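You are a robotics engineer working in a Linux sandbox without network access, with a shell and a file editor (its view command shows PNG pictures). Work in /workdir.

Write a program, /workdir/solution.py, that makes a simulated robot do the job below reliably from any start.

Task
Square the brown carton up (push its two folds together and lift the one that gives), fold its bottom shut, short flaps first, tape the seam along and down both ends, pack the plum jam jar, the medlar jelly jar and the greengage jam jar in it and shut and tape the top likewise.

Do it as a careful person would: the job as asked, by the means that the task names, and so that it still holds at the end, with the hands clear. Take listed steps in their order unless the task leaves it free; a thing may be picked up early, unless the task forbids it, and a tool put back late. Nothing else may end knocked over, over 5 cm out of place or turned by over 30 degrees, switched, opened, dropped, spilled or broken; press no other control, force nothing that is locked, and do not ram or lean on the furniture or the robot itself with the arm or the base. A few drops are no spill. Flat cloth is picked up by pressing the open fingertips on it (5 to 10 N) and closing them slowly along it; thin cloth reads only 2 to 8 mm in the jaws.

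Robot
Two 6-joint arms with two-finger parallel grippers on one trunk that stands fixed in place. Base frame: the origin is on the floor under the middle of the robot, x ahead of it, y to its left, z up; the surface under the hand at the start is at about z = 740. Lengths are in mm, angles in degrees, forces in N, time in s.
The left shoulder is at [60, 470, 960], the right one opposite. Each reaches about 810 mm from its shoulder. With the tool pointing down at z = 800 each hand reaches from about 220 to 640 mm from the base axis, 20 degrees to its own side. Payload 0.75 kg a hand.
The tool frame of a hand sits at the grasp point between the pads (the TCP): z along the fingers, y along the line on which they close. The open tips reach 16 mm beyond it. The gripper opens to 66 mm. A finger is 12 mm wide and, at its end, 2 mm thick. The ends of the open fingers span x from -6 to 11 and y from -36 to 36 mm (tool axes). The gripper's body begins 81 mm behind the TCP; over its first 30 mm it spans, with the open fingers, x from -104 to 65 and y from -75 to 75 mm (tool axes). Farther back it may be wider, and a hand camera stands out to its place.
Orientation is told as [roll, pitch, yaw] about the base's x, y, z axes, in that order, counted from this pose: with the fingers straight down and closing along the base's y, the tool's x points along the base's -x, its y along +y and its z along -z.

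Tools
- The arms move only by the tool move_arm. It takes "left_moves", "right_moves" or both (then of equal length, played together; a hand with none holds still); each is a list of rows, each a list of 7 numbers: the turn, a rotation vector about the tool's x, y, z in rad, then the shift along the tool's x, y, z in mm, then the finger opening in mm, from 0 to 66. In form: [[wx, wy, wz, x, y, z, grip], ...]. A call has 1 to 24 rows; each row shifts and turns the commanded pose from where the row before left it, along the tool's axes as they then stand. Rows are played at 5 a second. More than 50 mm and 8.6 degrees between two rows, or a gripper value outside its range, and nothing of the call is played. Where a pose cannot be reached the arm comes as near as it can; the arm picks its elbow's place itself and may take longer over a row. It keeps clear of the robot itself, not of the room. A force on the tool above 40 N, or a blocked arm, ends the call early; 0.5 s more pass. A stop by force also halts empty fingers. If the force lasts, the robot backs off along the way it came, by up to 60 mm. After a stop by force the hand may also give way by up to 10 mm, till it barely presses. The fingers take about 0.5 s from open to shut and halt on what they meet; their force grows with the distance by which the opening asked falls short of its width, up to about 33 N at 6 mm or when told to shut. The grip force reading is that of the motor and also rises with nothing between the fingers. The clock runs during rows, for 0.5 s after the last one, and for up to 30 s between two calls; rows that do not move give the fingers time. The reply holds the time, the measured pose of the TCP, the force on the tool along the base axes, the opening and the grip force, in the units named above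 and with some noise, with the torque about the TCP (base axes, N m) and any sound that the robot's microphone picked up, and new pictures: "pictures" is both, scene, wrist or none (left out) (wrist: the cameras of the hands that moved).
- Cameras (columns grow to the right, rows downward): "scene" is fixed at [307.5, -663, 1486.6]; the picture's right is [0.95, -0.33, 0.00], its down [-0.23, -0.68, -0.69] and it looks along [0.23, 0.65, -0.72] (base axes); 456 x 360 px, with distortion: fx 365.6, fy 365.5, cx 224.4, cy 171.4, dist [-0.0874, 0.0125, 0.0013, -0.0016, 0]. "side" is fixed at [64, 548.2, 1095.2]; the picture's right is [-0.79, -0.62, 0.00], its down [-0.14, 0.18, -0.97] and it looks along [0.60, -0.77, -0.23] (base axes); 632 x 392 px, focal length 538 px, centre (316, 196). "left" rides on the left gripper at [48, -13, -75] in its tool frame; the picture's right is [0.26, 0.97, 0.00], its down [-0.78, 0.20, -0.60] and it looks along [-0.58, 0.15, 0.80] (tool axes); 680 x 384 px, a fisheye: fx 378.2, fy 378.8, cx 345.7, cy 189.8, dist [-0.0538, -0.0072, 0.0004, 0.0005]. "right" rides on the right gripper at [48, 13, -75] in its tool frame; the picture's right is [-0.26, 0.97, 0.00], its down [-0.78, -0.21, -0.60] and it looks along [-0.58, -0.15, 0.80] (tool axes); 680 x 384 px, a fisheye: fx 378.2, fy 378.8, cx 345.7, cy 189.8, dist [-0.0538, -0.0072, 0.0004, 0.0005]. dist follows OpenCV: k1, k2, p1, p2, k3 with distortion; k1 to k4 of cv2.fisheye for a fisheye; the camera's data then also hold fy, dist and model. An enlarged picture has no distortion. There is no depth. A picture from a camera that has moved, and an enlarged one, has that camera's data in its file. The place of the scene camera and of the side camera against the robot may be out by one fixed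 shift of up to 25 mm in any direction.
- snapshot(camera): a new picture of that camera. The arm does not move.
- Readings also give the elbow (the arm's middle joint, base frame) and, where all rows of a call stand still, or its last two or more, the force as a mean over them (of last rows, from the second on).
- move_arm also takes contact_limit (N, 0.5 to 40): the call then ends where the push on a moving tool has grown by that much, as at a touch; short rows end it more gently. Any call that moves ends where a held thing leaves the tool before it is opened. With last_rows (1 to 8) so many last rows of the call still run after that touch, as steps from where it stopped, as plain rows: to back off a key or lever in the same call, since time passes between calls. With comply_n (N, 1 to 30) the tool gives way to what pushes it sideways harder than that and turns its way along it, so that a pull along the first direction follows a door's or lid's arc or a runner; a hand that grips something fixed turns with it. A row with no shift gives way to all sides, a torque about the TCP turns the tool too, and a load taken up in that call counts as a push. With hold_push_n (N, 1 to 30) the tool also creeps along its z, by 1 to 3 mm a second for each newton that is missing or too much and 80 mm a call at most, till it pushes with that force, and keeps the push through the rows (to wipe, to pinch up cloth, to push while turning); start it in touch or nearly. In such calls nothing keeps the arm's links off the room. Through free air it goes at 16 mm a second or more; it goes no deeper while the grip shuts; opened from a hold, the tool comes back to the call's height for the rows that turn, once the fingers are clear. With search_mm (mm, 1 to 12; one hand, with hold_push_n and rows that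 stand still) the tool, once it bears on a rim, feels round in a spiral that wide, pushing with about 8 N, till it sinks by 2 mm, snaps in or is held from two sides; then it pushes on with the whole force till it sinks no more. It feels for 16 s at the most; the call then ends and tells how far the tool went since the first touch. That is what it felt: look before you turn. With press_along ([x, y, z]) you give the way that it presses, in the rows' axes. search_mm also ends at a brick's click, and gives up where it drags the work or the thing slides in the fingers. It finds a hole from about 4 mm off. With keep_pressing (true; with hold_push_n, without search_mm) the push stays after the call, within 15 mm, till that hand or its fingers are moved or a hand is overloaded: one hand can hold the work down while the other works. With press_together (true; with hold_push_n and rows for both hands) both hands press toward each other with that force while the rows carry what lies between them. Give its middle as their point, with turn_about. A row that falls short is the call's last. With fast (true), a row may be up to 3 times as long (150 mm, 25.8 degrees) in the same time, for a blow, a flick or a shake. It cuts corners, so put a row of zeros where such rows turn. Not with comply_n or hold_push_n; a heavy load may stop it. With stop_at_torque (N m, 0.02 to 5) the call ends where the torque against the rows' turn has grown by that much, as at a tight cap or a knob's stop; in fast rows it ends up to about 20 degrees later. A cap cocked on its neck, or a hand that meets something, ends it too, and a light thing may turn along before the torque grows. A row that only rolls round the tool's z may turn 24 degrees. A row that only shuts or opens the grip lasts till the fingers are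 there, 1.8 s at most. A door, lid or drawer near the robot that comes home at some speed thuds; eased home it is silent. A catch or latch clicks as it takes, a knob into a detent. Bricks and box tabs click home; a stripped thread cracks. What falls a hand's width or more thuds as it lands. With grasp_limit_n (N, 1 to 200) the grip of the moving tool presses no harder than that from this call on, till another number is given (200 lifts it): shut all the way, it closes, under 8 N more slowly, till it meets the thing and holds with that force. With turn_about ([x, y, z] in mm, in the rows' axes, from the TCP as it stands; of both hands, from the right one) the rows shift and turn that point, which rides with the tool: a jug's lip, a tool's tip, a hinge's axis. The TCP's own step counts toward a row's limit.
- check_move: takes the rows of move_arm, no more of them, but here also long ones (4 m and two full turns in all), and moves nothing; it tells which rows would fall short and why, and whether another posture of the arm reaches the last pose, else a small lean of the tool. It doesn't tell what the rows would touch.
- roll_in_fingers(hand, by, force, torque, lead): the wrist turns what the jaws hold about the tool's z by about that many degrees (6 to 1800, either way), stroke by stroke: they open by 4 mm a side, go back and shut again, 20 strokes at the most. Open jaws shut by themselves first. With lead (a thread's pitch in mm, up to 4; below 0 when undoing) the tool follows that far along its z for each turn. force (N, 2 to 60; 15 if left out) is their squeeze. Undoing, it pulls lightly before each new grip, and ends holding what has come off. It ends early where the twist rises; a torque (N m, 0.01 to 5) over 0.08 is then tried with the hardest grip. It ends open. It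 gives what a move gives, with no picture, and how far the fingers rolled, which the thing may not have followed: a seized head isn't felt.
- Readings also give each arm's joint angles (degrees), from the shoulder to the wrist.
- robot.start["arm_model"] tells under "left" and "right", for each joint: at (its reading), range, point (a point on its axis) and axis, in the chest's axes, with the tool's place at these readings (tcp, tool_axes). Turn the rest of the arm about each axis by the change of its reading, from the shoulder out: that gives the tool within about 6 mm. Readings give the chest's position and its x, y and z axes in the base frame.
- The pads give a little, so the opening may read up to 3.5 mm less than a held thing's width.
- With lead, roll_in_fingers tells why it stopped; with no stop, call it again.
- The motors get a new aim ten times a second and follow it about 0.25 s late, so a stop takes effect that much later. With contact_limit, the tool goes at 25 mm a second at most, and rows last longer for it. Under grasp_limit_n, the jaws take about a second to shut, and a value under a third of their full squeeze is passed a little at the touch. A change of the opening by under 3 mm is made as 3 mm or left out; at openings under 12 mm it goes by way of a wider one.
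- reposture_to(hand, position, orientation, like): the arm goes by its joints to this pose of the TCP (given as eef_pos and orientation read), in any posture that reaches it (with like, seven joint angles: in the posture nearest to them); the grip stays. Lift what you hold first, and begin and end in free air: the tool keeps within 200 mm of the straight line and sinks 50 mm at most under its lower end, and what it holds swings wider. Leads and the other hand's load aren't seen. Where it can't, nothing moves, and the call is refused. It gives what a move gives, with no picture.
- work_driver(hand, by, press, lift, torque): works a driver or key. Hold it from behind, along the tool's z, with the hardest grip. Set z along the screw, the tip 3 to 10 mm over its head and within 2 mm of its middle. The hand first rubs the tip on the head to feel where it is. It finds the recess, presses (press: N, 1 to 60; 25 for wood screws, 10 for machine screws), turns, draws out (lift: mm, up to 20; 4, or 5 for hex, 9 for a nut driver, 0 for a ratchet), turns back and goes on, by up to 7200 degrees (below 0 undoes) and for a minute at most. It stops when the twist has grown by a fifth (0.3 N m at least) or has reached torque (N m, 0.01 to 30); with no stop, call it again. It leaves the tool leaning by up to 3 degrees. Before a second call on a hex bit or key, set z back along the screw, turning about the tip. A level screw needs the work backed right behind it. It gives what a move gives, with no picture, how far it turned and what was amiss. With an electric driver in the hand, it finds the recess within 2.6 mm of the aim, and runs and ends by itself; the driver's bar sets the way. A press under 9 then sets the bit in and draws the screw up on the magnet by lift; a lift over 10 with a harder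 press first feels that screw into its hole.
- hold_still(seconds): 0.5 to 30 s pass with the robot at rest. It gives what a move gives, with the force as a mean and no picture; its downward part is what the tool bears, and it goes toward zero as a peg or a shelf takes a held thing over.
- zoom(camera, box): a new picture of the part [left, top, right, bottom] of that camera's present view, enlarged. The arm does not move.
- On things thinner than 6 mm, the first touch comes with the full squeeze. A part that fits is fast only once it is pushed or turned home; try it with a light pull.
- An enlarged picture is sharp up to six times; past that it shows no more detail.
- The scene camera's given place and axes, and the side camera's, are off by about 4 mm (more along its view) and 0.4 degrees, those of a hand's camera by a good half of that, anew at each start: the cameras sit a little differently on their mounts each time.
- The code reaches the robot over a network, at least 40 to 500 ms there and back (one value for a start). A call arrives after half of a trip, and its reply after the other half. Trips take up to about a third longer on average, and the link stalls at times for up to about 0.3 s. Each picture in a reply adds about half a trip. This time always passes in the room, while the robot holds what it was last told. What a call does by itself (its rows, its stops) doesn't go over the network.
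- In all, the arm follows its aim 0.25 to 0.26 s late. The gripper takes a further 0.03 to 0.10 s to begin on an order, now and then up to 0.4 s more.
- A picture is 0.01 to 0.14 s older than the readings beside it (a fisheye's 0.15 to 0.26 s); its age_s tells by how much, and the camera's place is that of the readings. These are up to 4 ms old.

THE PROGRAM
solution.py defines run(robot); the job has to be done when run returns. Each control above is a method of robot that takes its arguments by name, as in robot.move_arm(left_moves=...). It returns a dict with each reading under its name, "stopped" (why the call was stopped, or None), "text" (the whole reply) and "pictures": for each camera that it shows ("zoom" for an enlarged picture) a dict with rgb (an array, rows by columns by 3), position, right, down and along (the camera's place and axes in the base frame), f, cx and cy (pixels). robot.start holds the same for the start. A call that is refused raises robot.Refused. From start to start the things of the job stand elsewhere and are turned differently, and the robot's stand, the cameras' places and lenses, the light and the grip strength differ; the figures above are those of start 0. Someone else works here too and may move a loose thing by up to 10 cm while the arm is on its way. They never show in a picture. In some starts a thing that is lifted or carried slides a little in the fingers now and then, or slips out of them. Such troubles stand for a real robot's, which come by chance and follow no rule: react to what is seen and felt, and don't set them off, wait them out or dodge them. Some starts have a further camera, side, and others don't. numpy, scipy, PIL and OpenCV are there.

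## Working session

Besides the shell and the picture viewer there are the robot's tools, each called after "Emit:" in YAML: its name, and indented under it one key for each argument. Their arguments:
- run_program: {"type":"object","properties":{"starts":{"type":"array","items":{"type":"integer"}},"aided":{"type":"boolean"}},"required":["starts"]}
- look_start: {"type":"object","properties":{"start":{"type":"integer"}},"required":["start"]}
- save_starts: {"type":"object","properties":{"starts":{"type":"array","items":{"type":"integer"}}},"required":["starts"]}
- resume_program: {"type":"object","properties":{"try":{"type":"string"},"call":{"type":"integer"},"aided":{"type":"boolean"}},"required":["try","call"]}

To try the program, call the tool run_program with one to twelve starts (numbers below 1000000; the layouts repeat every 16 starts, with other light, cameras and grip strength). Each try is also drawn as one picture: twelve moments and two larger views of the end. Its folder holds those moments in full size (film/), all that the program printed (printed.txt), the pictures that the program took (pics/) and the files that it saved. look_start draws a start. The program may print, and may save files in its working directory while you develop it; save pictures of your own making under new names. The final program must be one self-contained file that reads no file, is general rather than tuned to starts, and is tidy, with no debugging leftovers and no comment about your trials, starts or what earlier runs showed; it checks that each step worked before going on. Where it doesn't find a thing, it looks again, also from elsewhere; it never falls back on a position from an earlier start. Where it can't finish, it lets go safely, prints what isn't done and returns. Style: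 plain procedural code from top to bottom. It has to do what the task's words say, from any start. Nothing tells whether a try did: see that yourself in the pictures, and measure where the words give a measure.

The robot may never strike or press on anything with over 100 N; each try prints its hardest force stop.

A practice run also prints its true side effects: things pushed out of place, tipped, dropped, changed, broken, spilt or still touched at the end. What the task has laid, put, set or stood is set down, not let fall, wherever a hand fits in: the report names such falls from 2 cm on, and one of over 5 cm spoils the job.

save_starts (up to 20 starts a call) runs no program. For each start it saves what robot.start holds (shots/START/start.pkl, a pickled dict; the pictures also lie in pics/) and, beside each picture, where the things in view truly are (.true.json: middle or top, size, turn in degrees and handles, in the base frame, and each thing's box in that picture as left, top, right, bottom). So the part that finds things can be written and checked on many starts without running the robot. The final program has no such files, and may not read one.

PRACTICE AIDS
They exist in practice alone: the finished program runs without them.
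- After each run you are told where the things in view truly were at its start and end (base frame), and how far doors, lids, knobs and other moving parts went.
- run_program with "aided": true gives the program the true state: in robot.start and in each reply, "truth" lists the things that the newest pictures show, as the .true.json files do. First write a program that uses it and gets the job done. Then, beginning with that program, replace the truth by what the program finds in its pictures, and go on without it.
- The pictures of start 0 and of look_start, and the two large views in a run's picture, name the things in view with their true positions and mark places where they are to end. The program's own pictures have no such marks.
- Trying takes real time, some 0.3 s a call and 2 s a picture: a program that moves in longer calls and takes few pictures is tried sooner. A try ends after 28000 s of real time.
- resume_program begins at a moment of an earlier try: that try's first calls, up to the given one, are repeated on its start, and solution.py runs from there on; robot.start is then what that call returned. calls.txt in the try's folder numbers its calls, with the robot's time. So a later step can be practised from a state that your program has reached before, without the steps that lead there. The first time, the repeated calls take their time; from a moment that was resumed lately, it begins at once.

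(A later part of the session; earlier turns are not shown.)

```bash
cd /workdir && cat src/a_base.py src/b_motion.py
```

```text
"""Sets up the brown carton, tapes its bottom, packs the three jars and tapes its top.

Lengths are in mm and angles in degrees. A pose is (p, R): the point midway between the
fingertips and the tool's axes as columns, both in the room as the calibrated arms see it.
"""
from types import SimpleNamespace

import cv2
import numpy as np
from scipy.optimize import least_squares
from scipy.spatial import ConvexHull
from scipy.spatial.transform import Rotation

X, Y, Z, STILL = np.eye(4, 3)
HANDS = ("left", "right")
OTHER = {"left": "right", "right": "left"}
SIDE = {"left": 1, "right": -1}
TABLE = 740.0

# What the program knows as it goes: the robot, its last reply, the calibration, the things.
S = SimpleNamespace()


class Trouble(Exception):
    """A step did not work."""


# ---------------------------------------------------------------- geometry

CROSS = np.cross(np.eye(3), np.eye(3)[:, None]).reshape(3, 9)


def vec(*values):
    return np.array(values, float)


def norm(v):
    return np.sqrt(np.square(v).sum(-1))


def unit(v):
    return v / norm(v)[..., None]


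def level(v):
    return v * vec(1, 1, 0)


def sin(a):
    return np.sin(np.radians(a))


def cos(a):
    return np.cos(np.radians(a))


def azimuth(v):
    return np.degrees(np.arctan2(v[1], v[0]))


def wrap(a, period=360):
    return (a + period / 2) % period - period / 2


def turn(w):
    """The rotation matrices of rotation vectors in degrees."""
    angle = norm(w)[..., None, None] + 1e-12
    K = (w @ CROSS).reshape(w.shape[:-1] + (3, 3)) / angle
    return np.eye(3) + sin(angle) * K + (1 - cos(angle)) * K @ K


def turn_of(R):
    return Rotation.from_matrix(R).as_rotvec(degrees=True)


def heading(a):
    return vec(cos(a), sin(a), 0)


def tool_axes(z, x):
    """The tool's axes with the fingers along z and the camera as nearly toward x as can be."""
    z = unit(z)
    x = unit(x - z * (x @ z))
    return np.column_stack([x, np.cross(z, x), z])


def leaning(toward, tilt, camera):
    """The tool's axes, leaning by tilt from upright so that the hand lies toward a level direction."""
    return tool_axes(-toward * sin(tilt) - Z * cos(tilt), camera)


def moved(pose, shift):
    return pose[0] + shift, pose[1]


def between(a, b, share):
    return a[0] + (b[0] - a[0]) * share, turn(turn_of(b[1] @ a[1].T) * share) @ a[1]


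def block_distance(points, block):
    """Signed distances of points from a block, given as (middle, axes, half sizes)."""
    middle, axes, half = block
    d = np.abs((points - middle) @ axes) - half
    return norm(np.maximum(d, 0)) + np.minimum(d.max(-1), 0)


# ---------------------------------------------------------------- the arms' model

SHOULDER = {"left": vec(60, 470, 960), "right": vec(60, -470, 960)}
UPPER_ARM, FOREARM, WRIST_TO_TCP, TCP_TO_TIP = vec(60, 0, 300), 300.0, 199.8, vec(2.5, 0, 16)
JOINT_LOW, JOINT_HIGH = vec(-175, -104, 20, -175, -105, -175), vec(175, 70, 178, 175, 126, 175)
TOOL_DOWN = np.diag([-1., 1., -1.])
DECK = (vec(-110, 0, 803), np.eye(3), vec(300, 700, 30))

# Balls (x, y, z from the tips in tool axes, radius) that fill a finger and the rest of the hand.
FINGER_BALLS = np.array([(3, 1, -3, 3), (-3, 1, -3, 3), (0, 4, -14, 7), (8, 8, -30, 8), (-8, 8, -30, 8),
                         (15, 12, -48, 10), (-15, 12, -48, 10), (16, 15, -70, 13), (-16, 15, -70, 13)], float)
HAND_BALLS = np.array([(-2, y, -106, 23) for y in (-55, -20, 20, 55)] + [
    (-89, -8, -133, 27), (-89, 8, -133, 27), (-47, 0, -128, 20), (-2, 0, -146, 36), (-2, 0, -186, 34),
    (-2, 0, -216, 36), (52, 13, -94, 14), (33, 13, -98, 9)], float)


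def links(hand, q):
    """TCP, tool axes, elbow and wrist of an ideal arm at joint angles q, or at each row of them."""
    q1, q2, q3, q4, q5, q6 = np.moveaxis(q, -1, 0)[..., None]
    s = -SIDE[hand]
    R = turn(Z * s * q1)
    elbow = SHOULDER[hand] + R @ turn(Y * q2) @ UPPER_ARM
    R = R @ turn(Y * (q2 + q3 - 90))
    wrist = elbow + R[..., 0] * FOREARM
    R = R @ turn(X * s * q4) @ turn(Y * q5) @ turn(X * s * q6) @ turn(Y * 90)
    return wrist + R[..., 2] * WRIST_TO_TCP, R, elbow, wrist


def ideal_joints(hand, tcp, R, flip):
    """Joint angles of an ideal arm for a pose, and the mm by which it is too short. flip: sign of joint 5."""
    s = -SIDE[hand]
    w = tcp - R[:, 2] * WRIST_TO_TCP - SHOULDER[hand]
    a, b = norm(UPPER_ARM), FOREARM
    d = np.clip(norm(w), 30, a + b - 1)
    crank = np.degrees(np.arctan2(UPPER_ARM[0], UPPER_ARM[2]))
    q2 = np.degrees(np.arctan2(norm(w[:2]), w[2]) - np.arccos((a * a + d * d - b * b) / (2 * a * d))) - crank
    q3 = 180 - np.degrees(np.arccos((a * a + b * b - d * d) / (2 * a * b))) + crank
    M = (turn(Z * azimuth(w)) @ turn(Y * (q2 + q3 - 90))).T @ R @ turn(Y * -90)
    q5 = flip * np.degrees(np.arccos(np.clip(M[0, 0], -1, 1)))
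    q4, q6 = azimuth(flip * vec(-M[2, 0], M[1, 0])), azimuth(flip * vec(M[0, 2], M[0, 1]))
    return vec(s * azimuth(w), q2, q3, s * q4, q5, s * q6), norm(w) - d


def true_pose(hand, q, errors=None):
    """Where the fingertips are at joint readings q.

    An arm's errors are three rows: joint offsets, the shift and turn of its base, those of its camera.
    """
    errors = S.errors[hand] if errors is None else errors
    tcp, R = links(hand, q + errors[0])[:2]
    W = turn(errors[1, 3:])
    return SHOULDER[hand] + (tcp + R @ TCP_TO_TIP - SHOULDER[hand]) @ W.T + errors[1, :3], W @ R


def joints_for(hand, pose, flip):
    """Joint readings that put the fingertips at a pose, and the room left to the nearest limit."""
    errors = S.errors[hand]
    W = turn(errors[1, 3:]).T
    tcp = SHOULDER[hand] + W @ (pose[0] - pose[1] @ TCP_TO_TIP - errors[1, :3] - SHOULDER[hand])
    q, short = ideal_joints(hand, tcp, W @ pose[1], flip)
    q = q - errors[0]
    return q, min((q - JOINT_LOW).min(), (JOINT_HIGH - q).min(), flip * q[4] - 3) - abs(short)


def flip_of(q):
    return 1 if q[4] >= 0 else -1


def carried(balls, pose):
    """Balls given in tool axes, in the room."""
    centres = balls[:, :3] @ np.swapaxes(pose[1], -1, -2) + pose[0][..., None, :]
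    return np.concatenate([centres, np.broadcast_to(balls[:, 3:], centres.shape[:-1] + (1,))], -1)


def hand_balls(hand, opening):
    finger = FINGER_BALLS + vec(0, opening / 2, 0, 0)
    return np.vstack([finger, finger * vec(1, -1, 1, 1), HAND_BALLS * vec(1, -SIDE[hand], 1, 1)])


def arm_balls(hand, q, opening):
    """Balls that fill the fingers, the hand, the arm and what it carries."""
    _, _, elbow, wrist = links(hand, q + S.errors[hand][0])
    arm = [wrist + (elbow - wrist) * t for t in np.linspace(.12, 1, 7)]
    arm = np.stack(arm + [elbow + (SHOULDER[hand] - elbow) * t for t in (.15, .3, .45)], -2)
    pose = true_pose(hand, q)
    return np.concatenate([carried(hand_balls(hand, opening), pose), np.insert(arm, 3, 34, -1),
                           carried(S.load[hand], pose)], -2)


def ball_gap(a, b):
    return (norm(a[..., None, :3] - b[..., None, :, :3]) - a[..., None, 3] - b[..., None, :, 3]).min((-1, -2))


def block_gap(balls, blocks):
    return np.min([(block_distance(balls[..., :3], b) - balls[..., 3]).min(-1) for b in blocks], 0)


# ---------------------------------------------------------------- readings

def read_pose(reply, hand):
    """The TCP's pose as the motors tell it."""
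    R = Rotation.from_euler("xyz", reply[hand + "_orientation"], degrees=True).as_matrix() @ TOOL_DOWN
    return np.array(reply[hand + "_eef_pos"], float), R


def read_joints(reply, hand):
    coarse = np.delete(np.array(reply[hand + "_joint angles"], float), 2)
    fine = ideal_joints(hand, *read_pose(reply, hand), flip_of(coarse))[0]
    return np.r_[np.clip(fine[:3], coarse[:3] - .05, coarse[:3] + .05), coarse[3:]]


def take(reply):
    S.reply = reply
    S.joints = {hand: read_joints(reply, hand) for hand in HANDS}
    return reply


def where(hand):
    return true_pose(hand, S.joints[hand])


def aimed(hand):
    return true_pose(hand, S.aim[hand])


def lag(hand):
    """How far the fingertips are from where they are told to be."""
    return where(hand)[0] - aimed(hand)[0]


def width(hand):
    return S.reply[hand + "_gripper_width"]


def wait(seconds):
    take(S.robot.hold_still(seconds=seconds))


# ---------------------------------------------------------------- moving

JOINT_FRICTION, JOINT_STIFFNESS = vec(.1, .55, .45, .28, .22, .17), vec(1.25, 4.6, 4, 1.2, 1.2, .2)
NOTHING, NOWHERE = np.zeros((0, 4)), np.zeros((1, 4))


def strain(hand, q, force, point):
    """How far the joints must be ordered on to exert a force at a point given in tool axes."""
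    p, R = true_pose(hand, q + np.eye(7, 6) * .1)
    places = p + R @ point
    return (places[:6] - places[6]) @ force / np.radians(.1) / 1000 / JOINT_STIFFNESS


def command_for(hand, q):
    """The order that brings the joints to q in spite of their friction, their sag and what they bear."""
    S.lead[hand] = np.clip(S.lead[hand] + (q - S.aim[hand]) / .2, -1, 1)
    S.aim[hand] = q
    sag = vec(0, .7 * sin(q[1] + 11) + .9 * sin(q[1] + q[2]) - .35, .45 * sin(q[1] + q[2]), 0, 0, 0)
    if S.weight[hand]:
        sag -= strain(hand, q, Z * S.weight[hand], S.load[hand][:, :3].mean(0))
    return q + S.lead[hand] * JOINT_FRICTION + S.trim[hand] - sag + strain(hand, q, S.push[hand], S.point[hand])


def start_afresh(hand):
    """Takes the place where the arm stands as its aim."""
    S.aim[hand], S.command[hand] = S.joints[hand], links(hand, S.joints[hand])[:2]
    S.lead[hand], S.trim[hand], S.push[hand], S.unsure[hand] = np.zeros(6), np.zeros(6), STILL, True


def reposture(hand, q):
    tcp, R = links(hand, q)[:2]
    angles = Rotation.from_matrix(R @ TOOL_DOWN).as_euler("xyz", degrees=True)
    take(S.robot.reposture_to(hand=hand, position=tcp.tolist(), orientation=angles.tolist(), like=np.insert(q, 2, 0).tolist()))
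    S.aim[hand], S.command[hand], S.unsure[hand] = q, (tcp, R), False


def play(track, **options):
    """Plays a track: for each row, by hand, joint angles, an opening and a push. Tells whether it ran to its end."""
    rows = {hand: [] for hand in track[0]}
    for step in track:
        old = dict(S.command)
        for hand, (q, S.opening[hand], S.push[hand]) in step.items():
            S.command[hand] = links(hand, command_for(hand, q))[:2]
        parts = int(max(max(norm(S.command[h][0] - old[h][0]) / 49, norm(turn_of(S.command[h][1] @ old[h][1].T)) / 8.4)
                        for h in step)) + 1
        for hand in step:
            poses = [between(old[hand], S.command[hand], k / parts) for k in range(parts + 1)]
            rows[hand] += [[*np.radians(turn_of(a[1].T @ b[1])).tolist(), *((b[0] - a[0]) @ a[1]).tolist(), float(S.opening[hand])]
                           for a, b in zip(poses, poses[1:])]
    count = len(next(iter(rows.values())))
    for part in np.array_split(np.arange(count), (count + 23) // 24):
        reply = take(S.robot.move_arm(**{h + "_moves": [r[i] for i in part] for h, r in rows.items()}, **options))
        if reply["stopped"] or "out of reach" in reply["text"]:
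            note("STOP", reply["stopped"] or [t for t in reply["text"].split("\n") if "out of reach" in t])  #D
            for hand in HANDS if reply["stopped"] else rows:
                start_afresh(hand)
            return False
    return True


def goal(hand, pose=None, opening=None, push=None):
    """A waypoint: a hand's pose, opening and the force that it exerts. What is left out stays."""
    return {hand: (pose, opening, push)}


def glide(*waypoints, speed=20, spin=5, **options):
    """Moves the fingertips along straight lines. speed and spin are the most mm and degrees of a row."""
    hands = [h for h in HANDS if any(h in w for w in waypoints)]
    now, track = {h: (aimed(h), S.opening[h], S.push[h]) for h in hands}, []
    for waypoint in waypoints:
        then = {h: [old if new is None else new for old, new in zip(now[h], waypoint.get(h, now[h]))] for h in hands}
        count = int(max(max(norm(then[h][0][0] - now[h][0][0]) / speed, norm(then[h][2] - now[h][2]) / 2.5,
                            norm(turn_of(then[h][0][1] @ now[h][0][1].T)) / spin) for h in hands) + .99)
        for share in np.linspace(0, 1, max(count, 1) + 1)[1:]:
            found = {h: joints_for(h, between(now[h][0], then[h][0], share), flip_of(S.aim[h])) for h in hands}
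            last = {h: track[-1][h][0] if track else S.aim[h] for h in hands}
            if any(room < 0 or np.abs(q - last[h]).max() > 90 for h, (q, room) in found.items()):
                note("REACH", found)  #D
                raise Trouble("a move is out of the arm's reach")
            track.append({h: (found[h][0], then[h][1], now[h][2] + (then[h][2] - now[h][2]) * share) for h in hands})
        now = then
    return play(track, **options)


def go(hand, *poses, **options):
    return glide(*[goal(hand, pose) for pose in poses], **options)


def shift(hand, by, **options):
    return go(hand, moved(aimed(hand), by), **options)


def grip(hand, opening, **options):
    return glide(*[goal(hand, opening=opening)] * 2, **options)


def correct(hand, most, gain=.9, way=None):
    """Trims a hand's orders by what it falls short of its aim, but not the way it pushes. Returns that, in mm."""
    p, R = where(hand)
    way = S.push[hand] / (norm(S.push[hand]) + 1e-9) if way is None else way
    off = lag(hand) + (R - aimed(hand)[1]) @ S.point[hand]
    short = S.aim[hand] - joints_for(hand, (p - way * (off @ way), R), flip_of(S.aim[hand]))[0]
    off = norm(off - way * (off @ way))
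    if off > 1.5:
        S.trim[hand] = np.clip(S.trim[hand] + short * gain, -most, most)
        S.lead[hand] = np.clip(S.lead[hand] + short / .1, -1, 1)
    return off


def settle(*hands, most=2):
    """Trims the orders, by at most so many degrees, till the hands stand where they are aimed."""
    for _ in range(3):
        off = [goal(h) for h in hands if correct(h, most) > 1.5]
        if not off:
            return
        glide(*[dict(item for waypoint in off for item in waypoint.items())] * 2)


def slacken(*hands):
    for hand in hands:
        S.trim[hand] = np.zeros(6)


def force_through(*waypoints, **options):
    """Moves along waypoints against a load, trimming the orders at each."""
    for waypoint in waypoints:
        if not glide(waypoint, **options):
            return False
        for hand in waypoint:
            correct(hand, vec(7, 3, 3, 4, 6, 4), .7)
    return True


# ---------------------------------------------------------------- finding a way

FIXED = [DECK, (vec(0, 0, TABLE - 50), np.eye(3), vec(2000, 2000, 50)), (vec(-220, 0, 1200), np.eye(3), vec(110, 150, 400))] + [
    (p - Z * 60, np.eye(3), vec(60, 80, 80)) for p in SHOULDER.values()]
PACE = vec(6, 5, 6, 9, 8, 12)
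REST = vec(10, -25, 85, 0, 95, 10)


def obstacles(*but):
    return FIXED + [block for name, blocks in S.things.items() if name not in but for block in blocks]


def clearance(hand, q, opening, blocks, other=None):
    """The gap between an arm at q and the blocks or the other arm."""
    balls = arm_balls(hand, q, opening)
    other = arm_balls(OTHER[hand], S.aim[OTHER[hand]], S.opening[OTHER[hand]]) if other is None else other
    return np.minimum(block_gap(balls, blocks), ball_gap(balls, other) - 12)


def joint_line(a, b, pace=PACE):
    return np.linspace(a, b, int(np.abs((b - a) / pace).max()) + 2)[1:]


def find_way(hand, goal, opening):
    """Corners of a free path of the joints, found by growing two random trees toward each other."""
    blocks, start = obstacles(), S.aim[hand]
    ends = np.array([start, goal])
    snug = np.minimum(clearance(hand, ends, opening, blocks), 22) - 2

    def free(a, b):
        q = joint_line(a, b, PACE / 4)
        away = np.abs((q[:, None] - ends) / PACE).max(-1)
        return (clearance(hand, q, opening, blocks) > np.minimum((snug + 4 * away).min(1), 20)).all()

    trees, random = [[[start]], [[goal]]], np.random.default_rng(1)
    way = [start, goal] if free(start, goal) else None
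    for attempt in range(1500):
        if way:
            break
        mine, theirs = trees[attempt % 2], trees[1 - attempt % 2]
        middle = start + (goal - start) * random.random()
        target = middle + (REST - middle) * random.random() * vec(1, 1, 1, .3, .3, .3) + random.normal(size=6) * PACE * 3
        branch = min(mine, key=lambda b: norm((b[-1] - target) / PACE))
        new = joint_line(branch[-1], np.clip(target, JOINT_LOW + 4, JOINT_HIGH - 4), PACE * random.uniform(1, 6))[0]
        if abs(new[4]) > 12 and free(branch[-1], new):
            mine.append(branch + [new])
            other = min(theirs, key=lambda b: norm((b[-1] - new) / PACE))
            if free(new, other[-1]):
                way = (mine[-1] + other[::-1])[::1 if attempt % 2 == 0 else -1]
    if not way:
        raise Trouble("no free way for the %s arm" % hand)
    corners = [0]
    while corners[-1] < len(way) - 1:
        here = corners[-1]
        corners.append(next(k for k in range(len(way) - 1, here, -1) if k == here + 1 or free(way[here], way[k])))
    return [way[k] for k in corners]


def travel(hand, q, opening=None, pace=1.0):
    """Takes an arm through free air to joint angles q."""
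    opening = S.opening[hand] if opening is None else opening
    for _ in range(2):
        if S.unsure[hand]:
            reposture(hand, S.joints[hand])
        S.trim[hand] = np.zeros(6)
        corners = find_way(hand, q, max(opening, S.opening[hand]))
        steps = np.vstack([joint_line(a, b, PACE * pace) for a, b in zip(corners, corners[1:])])
        steps = steps[np.abs(steps[:, 4]) > min(6, abs(q[4]) - .1)]
        flips = np.flatnonzero(np.diff(np.sign(np.r_[S.aim[hand][4], steps[:, 4]])))
        for k, part in enumerate(np.split(steps, flips)):
            if k:
                reposture(hand, part[0])
            if len(part) and not play([{hand: (step, opening, STILL)} for step in part]):
                break
        else:
            return
    raise Trouble("the %s arm was stopped on its way" % hand)


def rest(*hands):
    for hand in hands:
        travel(hand, REST)


def posture(hand, ways, opening=66, but=(), other=None, least=-1e9):
    """Of several ways, each a list of poses, the one that the arm follows with most room.

    Returns its number and the joint angles at its first pose. least is the gap that it has to keep.
    """
    best, blocks = (-1e9, None, None), [b for b in obstacles(*but) if b is not FIXED[1]]
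    for number, poses in enumerate(ways):
        for flip in (1, -1):
            q, room = map(np.array, zip(*[joints_for(hand, pose, flip) for pose in poses]))
            if room.min() < 1 or np.abs(np.diff(q, axis=0)).max(initial=0) > 100:
                continue
            gap = clearance(hand, q, opening, blocks, other).min()
            score = min(room.min(), 15) + 2 * min(gap, 12) - .01 * np.abs(q[0] - S.aim[hand]).sum()
            if gap > least and score > best[0]:
                best = score, number, q[0]
    if best[1] is None:
        raise Trouble("the %s arm cannot reach" % hand)
    best[0] > 25 or note("posture", hand, *best)  #D
    return best[1:]



def first_that_works(plan, choices):
    for choice in choices:
        try:
            return choice, plan(choice)
        except Trouble:
            pass
    raise Trouble("the arm has no room or reach for a step")
```

```bash
cd /workdir && cat src/c_vision.py
```

```text
# ---------------------------------------------------------------- the carton's model

LENGTH, WIDTH, CARD, FLAP = 200.0, 140.0, 3.5, 70.0
WALLS = ("front", "back", "left", "right")


def carton(middle, axes, square=90.0, flaps=None):
    """A carton: its middle, its axes (along the seam, toward the top, from front to back), the angle
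    between its walls and the angles of the folded flaps, by (wall, end), with end +1 for the top."""
    return SimpleNamespace(middle=middle, axes=axes, square=square, flaps=dict(flaps or {}))


def wall_frame(box, wall):
    """A wall's middle, its lengthwise direction, its outward normal, its half length and half height."""
    along, up, back = box.axes.T
    across = along * cos(box.square) + back * sin(box.square)
    if wall in ("front", "back"):
        s = 1 if wall == "back" else -1
        return box.middle + s * (across * WIDTH + back * CARD) / 2, along, s * back, LENGTH / 2, 48.0
    s = 1 if wall == "right" else -1
    out = s * np.cross(up, across)
    return box.middle + (s * along * LENGTH + out * CARD) / 2, across, out, WIDTH / 2, 44.5


def hinge(box, wall, end):
    """The middle of a flap's crease, the direction of the unfolded flap and the wall's outward normal."""
    middle, _, out, _, height = wall_frame(box, wall)
    return middle + end * height * box.axes[:, 1], end * box.axes[:, 1], out


def on_flap(crease, angle, radius, above=0.0):
    """A point at a radius from the crease and some way over the outer face of a flap folded by angle."""
    pivot, up, out = crease
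    return pivot + radius * (up * cos(angle) - out * sin(angle)) + (above + CARD / 2) * (out * cos(angle) + up * sin(angle))


def panels(box):
    """The walls and flaps as blocks."""
    blocks = []
    for wall in WALLS:
        middle, along, out, half, height = wall_frame(box, wall)
        blocks.append((middle, np.column_stack([along, box.axes[:, 1], out]), vec(half, height, CARD / 2)))
        for end in (1, -1):
            pivot, up, _ = hinge(box, wall, end)
            angle = box.flaps.get((wall, end), 0)
            way = up * cos(angle) - out * sin(angle)
            blocks.append((pivot + way * FLAP / 2, np.column_stack([along, way, np.cross(along, way)]),
                           vec(half - 3.8, FLAP / 2, CARD / 2)))
    return blocks


def brown_part(box):
    """The panels as they look: their cut edges are dark."""
    return [(middle, axes, half - vec(0, 0, .9)) for middle, axes, half in panels(box)]


def flat_carton(x, y, yaw, square=2.0):
    """A carton that lies on its front wall."""
    return carton(vec(x, y, TABLE + CARD + WIDTH / 2 * sin(square)), turn(Z * yaw), square)


def standing(box):
    return abs(box.axes[2, 1]) > .7


# ---------------------------------------------------------------- the other things' models

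SPOKES = unit(np.array([(x, y, z) for x in (-1, 0, 1) for y in (-1, 0, 1) for z in (-1, 0, 1) if x or y or z], float))


def drum(middle, radius, half_height):
    """Points that span an upright cylinder."""
    return np.array([middle + heading(a) * radius + Z * z for a in range(0, 360, 12) for z in (half_height, -half_height)])


def bar(middle, half, rounding):
    """Points that span a block with rounded edges."""
    return np.array([middle + (half - rounding) * corner + spoke * rounding for corner in np.sign(SPOKES[SPOKES.all(1)])
                     for spoke in SPOKES if (spoke * corner >= 0).all()])


# The tape gun's frame has its origin in the roller, x from the handle to the nose and z along the roller, up as it lies.
GUN_PARTS = [(bar(vec(-226.5, 31.9, .5), vec(63.7, 10.5, 15.8), 4.2), "red"), (drum(vec(-104.4, 57.1, 0), 53.8, 24.2), "brown")]
GUN_HUB = (drum(vec(-104.4, 57.1, 24), 36.6, .5), "red")
GUN_MIDDLE = vec(-138.5, 50.5, 0)

JARS = {"plum jam jar": "purple", "medlar jelly jar": "orange", "greengage jam jar": "green"}
JAR_RADIUS, JAR_HEIGHT = 25.5, 64.0
LID_CHECK = cv2.getStructuringElement(cv2.MORPH_ELLIPSE, (13, 13))  # Fills the white checks on the lids.
JAR_PARTS = [(np.vstack([drum(Z * 25, JAR_RADIUS, 24), drum(Z * 58, 24.5, 6)]), "other")]

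# The leaflet leans back from its origin, the middle of its lower edge, along its x.
LEAFLET_SLOPE, LEAFLET_WIDTH, LEAFLET_LENGTH = vec(.45, 0, .893), 420.0, 297.0


def solids(pose, parts):
    return [(*pose, points, tone) for points, tone in parts]


# ---------------------------------------------------------------- cameras

def project(camera, points):
    c = (points - camera.position) @ camera.axes
    k = camera.dist
    if camera.fisheye:
        r = norm(c[..., :2]) + 1e-9
        t = np.minimum(np.arctan2(r, c[..., 2]), 1.6)
        x, y = np.moveaxis(c[..., :2], -1, 0) * t * (1 + t**2 * (k[0] + t**2 * (k[1] + t**2 * (k[2] + t**2 * k[3])))) / r
    else:
        x, y = np.clip(np.moveaxis(c[..., :2], -1, 0) / np.maximum(c[..., 2], 1), -1.5, 1.5)
        r2 = x * x + y * y
        s = 1 + r2 * (k[0] + r2 * (k[1] + r2 * k[4]))
        x, y = x * s + 2 * k[2] * x * y + k[3] * (r2 + 2 * x * x), y * s + k[2] * (r2 + 2 * y * y) + 2 * k[3] * x * y
    return np.stack([x, y], -1) * camera.focal + camera.centre


def nudged(camera, d):
    return SimpleNamespace(**{**vars(camera), "position": camera.position + d[:3], "axes": turn(d[3:6]) @ camera.axes})


def placed(view, errors=None):
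    """A hand camera's view, put where the arm's errors say that it was."""
    errors = S.errors[view.hand] if errors is None else errors
    p, R = true_pose(view.hand, view.joints[view.hand], errors)
    return SimpleNamespace(**{**vars(view), "position": p + R @ (view.mount[0] + errors[2, :3]),
                              "axes": R @ turn(errors[2, 3:]) @ view.mount[1], "errors": errors})


def ramp(v, low, high):
    return np.clip((v - low) / (high - low), 0, 1)


def make_view(name, picture, reply):
    """A picture with its camera, its colour measures and the part that the robot itself does not hide."""
    view = SimpleNamespace(
        hand=name if name in HANDS else None, rgb=picture["rgb"], position=np.array(picture["position"]),
        axes=np.column_stack([picture[k] for k in ("right", "down", "along")]),
        focal=vec(picture["f"], picture.get("fy", picture["f"])), centre=vec(picture["cx"], picture["cy"]),
        dist=picture.get("dist", np.zeros(5)), fisheye=picture.get("model") == "fisheye",
        joints={h: read_joints(reply, h) for h in HANDS})
    if view.hand:
        tcp, R = read_pose(reply, name)
        view.mount = (R.T @ (view.position - tcp) - TCP_TO_TIP, R.T @ view.axes)
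        view = placed(view)
    smooth = cv2.GaussianBlur(view.rgb.astype(np.float32), (0, 0), .8) + 4
    red, yellow = np.log(smooth[..., 0] / smooth[..., 1]), np.log(smooth[..., 1] / smooth[..., 2])
    view.light = np.log(smooth.mean(2) + 10)
    bluish = (red + yellow < -.03) & (red < -.02) & (yellow < .12) & (smooth[..., 2] > 85)
    table = np.median(np.vstack([np.stack([red, yellow, view.light], -1)[bluish], (-.1, -.04, 5.3)]), 0)
    glow = red + yellow - (255 - smooth[..., 0]) * .003  # The cameras wash bright colours out.
    red, yellow = red - table[0], yellow - table[1]
    warm, other = ramp(red, 0, .1) * ramp(yellow - .55 * red, 0, .12), ramp(np.hypot(red, .8 * yellow), .07, .18)
    view.tones = {"brown": warm * ramp(red + yellow, .27, .47), "orange": warm * ramp(glow, .5, .72),
                  "red": ramp(red - yellow, .2, .8) * ramp(yellow, -.3, -.1), "other": other,
                  "white": ramp(red + yellow + view.light - table[2], .05, .3) * ramp(-red - yellow, -.4, -.28),
                  "green": ramp(-red, .02, .15) * ramp(yellow, .18, .34), "purple": ramp(red, .12, .28) * ramp(-yellow, .05, .2)}
    for tone in (*JARS.values(), "other"):
        view.tones[tone] = cv2.morphologyEx(view.tones[tone], cv2.MORPH_CLOSE, LID_CHECK)
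    hidden = np.zeros(red.shape, np.uint8)
    for hand in HANDS:
        balls = arm_balls(hand, view.joints[hand], reply[hand + "_gripper_width"])
        n = len(FINGER_BALLS)
        groups = [balls[:n], balls[n:2 * n]] + ([] if hand == name else list(balls[2 * n:, None]))
        for group in groups:
            points = (group[:, None, :3] + SPOKES * (group[:, None, 3:] + (3 if hand == name else 14))).reshape(-1, 3)
            points = points[unit(points - view.position) @ view.axes[:, 2] > .1]
            if len(points):
                cv2.fillConvexPoly(hidden, cv2.convexHull(project(view, points).astype(np.int32)), 1)
    view.clear = 1 - hidden.astype(np.float32)
    return view


def sample(image, uv):
    uv = np.atleast_3d(uv.astype(np.float32)) if uv.ndim == 3 else uv[None].astype(np.float32)
    return cv2.remap(image, uv[..., 0], uv[..., 1], cv2.INTER_LINEAR).squeeze()


# ---------------------------------------------------------------- searching the table

def ring(middle, radius, count=10):
    return np.array([middle + heading(360 * k / count) * radius for k in range(count)])


def row(start, end, count=6):
    return np.linspace(start, end, count)


def rectangle(a, b):
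    return np.vstack([row(vec(-a, s * b, 0), vec(a, s * b, 0), 9) for s in (1, -1)] + [
        row(vec(s * a, -b, 0), vec(s * a, b, 0), 7) for s in (1, -1)])


# What a thing looks like from above: a tone, a height, whether it shows or not, and points in the thing's frame.
GUN_MARKS = [("red", 780, 1, row(vec(-35, -19, 0), vec(-140, -19, 0))), ("red", 794, 1, ring(vec(34, 7, 0), 24)),
             ("red", 780, -1, np.vstack([row(vec(-45, v, 0), vec(-140, v, 0)) for v in (-54, 16)])),
             ("orange", 794, 1, ring(vec(34, 7, 0), 45))]
LEAFLET_MARKS = [("white", 740, -1, row(vec(-12, -200, 0), vec(-12, 200, 0), 20)),
                 ("white", 750, 1, row(vec(5, -200, 0), vec(5, 200, 0), 20)),
                 ("white", 770, 1, np.array([(15, v, 0) for v in (-203, 203)])),
                 ("white", 770, -1, np.array([(15, v, 0) for v in (-222, 222)]))]


def jar_marks(name, floor=0):
    lid = TABLE + floor + JAR_HEIGHT
    return [(JARS[name], lid, sign, ring(STILL, radius, 14)) for sign, radius in ((1, 9), (1, 19), (-1, 33))] + [
        ("other", TABLE, 1, ring(STILL, 18)), ("brown", TABLE, -1, ring(STILL, 50))]


def carton_marks(box):
    """The marks of a carton that lies or stands as the given one does."""
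    axes = turn(Z * azimuth(box.axes[:, 0]))
    reach = np.array([np.abs((middle - box.middle) @ axes) + np.abs(axes.T @ own) @ half for middle, own, half in panels(box)])
    half, top = reach.max(0)[:2], box.middle[2] + reach[::3, 2].max()
    return [("brown", z, sign, rectangle(*half - 15 * sign)) for z in (TABLE + 8, top - 3) for sign in (1, -1)]


def shows(views, tone, points):
    """From 1 where the views show a tone at the points to -1 where they do not; 0 where none sees them."""
    total, weight = 0, .15
    for view in views:
        uv = project(view, points)
        seen = sample(view.clear, uv) * (first_hit(view.position, points, [DECK], -12) > 1)
        total, weight = total + seen * (2 * sample(view.tones[tone], uv) - 1), weight + seen
    return total / weight


def search(views, marks, middle, reach, yaws=(0,), step=4):
    """The place within reach of a point and the yaw at which a thing's marks fit best, and how well, up to 1."""
    margin, count = int(max(norm(mark[3]).max() for mark in marks) / step) + 2, int(reach / step)
    line = np.arange(-count - margin, count + margin + 1) * step
    grid = level(middle) + line[:, None, None] * X + line[:, None] * Y
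    maps = {(tone, z): shows(views, tone, grid + Z * z).astype(np.float32) for tone, z, _, _ in marks}
    best, size = (-1, None, None), 2 * count + 1
    for yaw in yaws:
        score = 0
        for tone, z, sign, points in marks:
            cells = np.round(points @ turn(Z * yaw).T / step).astype(int) + margin
            score = score + sign * sum(maps[tone, z][i:i + size, j:j + size] for i, j, _ in cells) / len(cells) / len(marks)
        i, j = np.unravel_index(cv2.blur(score, (3, 3)).argmax(), score.shape)
        best = max(best, (score[i, j], grid[i + margin, j + margin], yaw), key=lambda b: b[0])
    return best[1], best[2], best[0]


# ---------------------------------------------------------------- fitting outlines

def first_hit(eye, points, blocks, shrink=0.0):
    """The share of the way from the eye to each point at which a block is first met."""
    first = np.full(points.shape[:-1], np.inf)
    for middle, axes, half in blocks:
        start, way = (eye - middle) @ axes, (points - eye) @ axes + 1e-9
        a, b = (shrink - half - start) / way, (half - shrink - start) / way
        enter, leave = np.minimum(a, b).max(-1), np.maximum(a, b).min(-1)
        first = np.where((enter < leave) & (enter > 0), np.minimum(first, enter), first)
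    return first


def block_points(blocks, index, local):
    middles, axes = (np.array([b[k] for b in blocks])[index] for k in (0, 1))
    return middles + np.einsum("nij,nj->ni", axes, local)


def outline(eye, blocks, spacing=9):
    """Points on the blocks' visible outlines: block, place and outward way in its axes, and whether
    only background lies beyond."""
    index, local, outward = [], [], []
    for i, (middle, axes, half) in enumerate(blocks):
        seen_from = (eye - middle) @ axes
        for k in np.flatnonzero(half > 5):
            u, v = (k + 1) % 3, (k + 2) % 3
            for su, sv in ((1, 1), (1, -1), (-1, 1), (-1, -1)):
                if (su * seen_from[u] > half[u]) == (sv * seen_from[v] > half[v]):
                    continue
                n = int(2 * half[k] / spacing)
                p = np.zeros((n, 3))
                p[:, k], p[:, u], p[:, v] = ((np.arange(n) + .5) / n * 2 - 1) * half[k], su * half[u], sv * half[v]
                way = unit(np.cross(p - seen_from, np.eye(3)[k]))
                index += [i] * n
                local.append(p)
                outward.append(way * np.sign(way[:, u] * su + way[:, v] * sv)[:, None])
    index, local, outward = np.array(index), np.vstack(local), np.vstack(outward)
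    points = block_points(blocks, index, local)
    distance = norm(points - eye)
    near, far = (block_points(blocks, index, local + d * outward) for d in (2.5, 6))
    beyond = first_hit(eye, near, blocks)
    keep = (first_hit(eye, points, blocks, .3) > 1 - 2 / distance) & (beyond > 1 + 8 / distance)
    keep &= first_hit(eye, points, [DECK], -12) > 1
    return index[keep], local[keep], outward[keep], (np.isinf(beyond) & np.isinf(first_hit(eye, far, blocks)))[keep]


def silhouette(eye, shapes, spacing=4):
    """The same for convex solids, each as if it stood alone."""
    rows = []
    for i, (origin, axes, points, _) in enumerate(shapes):
        hull = ConvexHull(np.vstack([(eye - origin) @ axes, points]))
        for corners, plane in zip(hull.simplices, hull.equations):
            if 0 in corners:
                a, b = hull.points[corners[corners > 0]]
                n = int(norm(b - a) / spacing + .75)
                rows += [(i, a + (b - a) * (k + .5) / n, plane[:3], True) for k in range(n)]
    return map(np.array, zip(*rows))


def edge_evidence(view, model, x, scale):
    """Across each outline point, how much each place looks like that edge; and how the points move with x."""
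    camera, blocks = model(x)
    plain = len(blocks[0]) == 3
    index, local, outward, rim = (outline if plain else silhouette)(camera.position, blocks)
    tones = np.array(["brown" if plain else b[3] for b in blocks])[index]

    def pixels(values, offset=0):
        camera, blocks = model(values)
        return project(camera, block_points(blocks, index, local + offset))

    uv = pixels(x)
    normal = unit(pixels(x, outward) - uv)
    slopes = np.stack([((pixels(x + .1 * e) - uv) * normal).sum(1) / .1 for e in np.eye(len(x))], 1)
    width = int(np.clip(scale / 2, 2, 8))
    reach = int(2.5 * scale + width + 1)
    across = np.arange(-reach, reach + 1.0)
    grid = uv[:, None] + across[:, None] * normal[:, None]

    def profile(image):
        return sum(sample(image, grid + k * normal[:, None, ::-1] * [1, -1]) for k in (-3, 0, 3)) / 3

    def fall(image, w):
        return cv2.filter2D(profile(image), -1, np.r_[np.ones(w), 0, -np.ones(w)][None] / w)

    clear = cv2.erode((profile(view.clear) > .99).astype(np.uint8), np.ones((1, 2 * width + 1), np.uint8))
    inner = .4 * ramp(np.abs(fall(view.light, 2)), 0, .25) ** 2 * (scale < 8)
    outer = sum(ramp(fall(view.tones[tone], width), 0, 1) ** 2 * (tones == tone)[:, None] for tone in set(tones))
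    evidence = (np.where(rim[:, None], outer, inner) if plain else outer + 5 * inner * (scale < 5)) * clear
    return evidence, across, slopes, rim & (clear[:, reach] > 0)


def fit_outline(views, model, spread, scales):
    """Finds the values x, around zero by spread, for which model(view, x) = (camera, blocks) fits the views.

    Returns x, its covariance and the share of the silhouette that was found.
    """
    x, prior = np.zeros(len(spread)), np.diag(1 / np.square(spread))
    for scale in scales:
        found = [edge_evidence(v, lambda values: model(v, values), x, scale) for v in views]
        evidence, slopes, rim = (np.concatenate([f[k] for f in found]) for k in (0, 2, 3))
        across, step = found[0][1], np.zeros(len(x))
        for _ in range(4):
            likely = evidence * np.exp(-.5 * ((across - (slopes @ step)[:, None]) / scale) ** 2)
            weight = likely.max(1) / (likely.max(1) + .1) / (scale * scale + 1) / 4
            information = slopes.T * weight @ slopes + prior
            step = np.linalg.solve(information, slopes.T * weight @ (likely @ across / (likely.sum(1) + 1e-9)) - prior @ x)
        x = x + step
    return x, np.linalg.inv(information), (likely.max(1)[rim] > .15).sum() / max(rim.sum(), 25)


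def fingertips(view):
    """Where the corners of the open fingertips should lie in a hand's view."""
    p, R = true_pose(view.hand, view.joints[view.hand], view.errors)
    return project(view, p + np.array([(6, 33.2, 0), (6, -33.2, 0)]) @ R.T)


def find_fingertips(views):
    """Where they do lie. The fingers stand still in the views of a hand, while the room moves."""
    light = np.sort([cv2.GaussianBlur(v.rgb.max(2).astype(np.float32), (0, 0), .7) for v in views], 0)[2:].mean(0)
    corners = []
    for slant, corner in zip((.35, -.35), fingertips(views[0])):
        left, top = (corner - 45).astype(int)
        window = light[top:top + 110, left:left + 90]
        labels = cv2.connectedComponents((window < np.percentile(window, [10, 75]).mean()).astype(np.uint8))[1]
        rows, columns = np.nonzero(labels == np.bincount(labels[labels > 0]).argmax())
        height = rows + slant * columns
        highest = height < height.min() + 1.5
        corners.append((left + columns[highest].mean(), top + rows[highest].mean()))
    return np.array(corners)


def calibrate(views, place):
    """Finds the arms' errors and the flat carton's place (x, y, yaw) from hand views of it."""
    spread = np.array([[1, 1, 1, 3, 3, 3], [2.5, 2.5, 2.5, .3, .3, .3], [2.3, 2.3, 2.3, .3, .3, .3]])
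    slack = np.diag(np.square([.7, .7, .7, .15, .15, .15]))
    own = {h: [v for v in views if v.hand == h] for h in HANDS}
    tips = {h: find_fingertips(own[h]) for h in HANDS}
    for doubt, scales in ((4, (32, 24, 16, 10, 6, 4, 2.5)), (1.5, (10, 6, 4, 2.5, 1.5)), (1, (4, 2.5, 1.5, 1.5))):
        blocks, start, sightings = brown_part(flat_carton(*place)), place, []
        for view in map(placed, views):
            d, covariance, share = fit_outline([view], lambda v, x: (nudged(v, x), blocks), doubt * vec(4, 4, 4, 1, 1, 1), scales)
            if share > .6:
                sightings.append((view, nudged(view, d), np.linalg.inv(np.linalg.cholesky(covariance + slack))))

        def misfit(x):
            errors, W = dict(zip(HANDS, x[3:].reshape(2, 3, 6) * spread)), turn(Z * (x[2] - start[2]))
            rows = [x[3:]] + [(fingertips(placed(own[h][0], errors[h])) - tips[h]).ravel() / 1.5 for h in HANDS]
            for view, seen, whiten in sightings:
                camera = placed(view, errors[view.hand])
                position = W.T @ (camera.position - vec(*x[:2], 0)) + vec(*start[:2], 0)
                rows.append(whiten @ np.r_[position - seen.position, turn_of(W.T @ camera.axes @ seen.axes.T)])
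            return np.concatenate(rows)

        best = least_squares(misfit, np.r_[place, np.ravel([S.errors[h] / spread for h in HANDS])], loss="soft_l1", f_scale=2, max_nfev=12)
        place, S.errors = best.x[:3], dict(zip(HANDS, best.x[3:].reshape(2, 3, 6) * spread))
    agree = [s[0].hand for s, r in zip(sightings, norm(best.fun[44:].reshape(-1, 6))) if r < 5]
    return place, min(agree.count(h) for h in HANDS)
```

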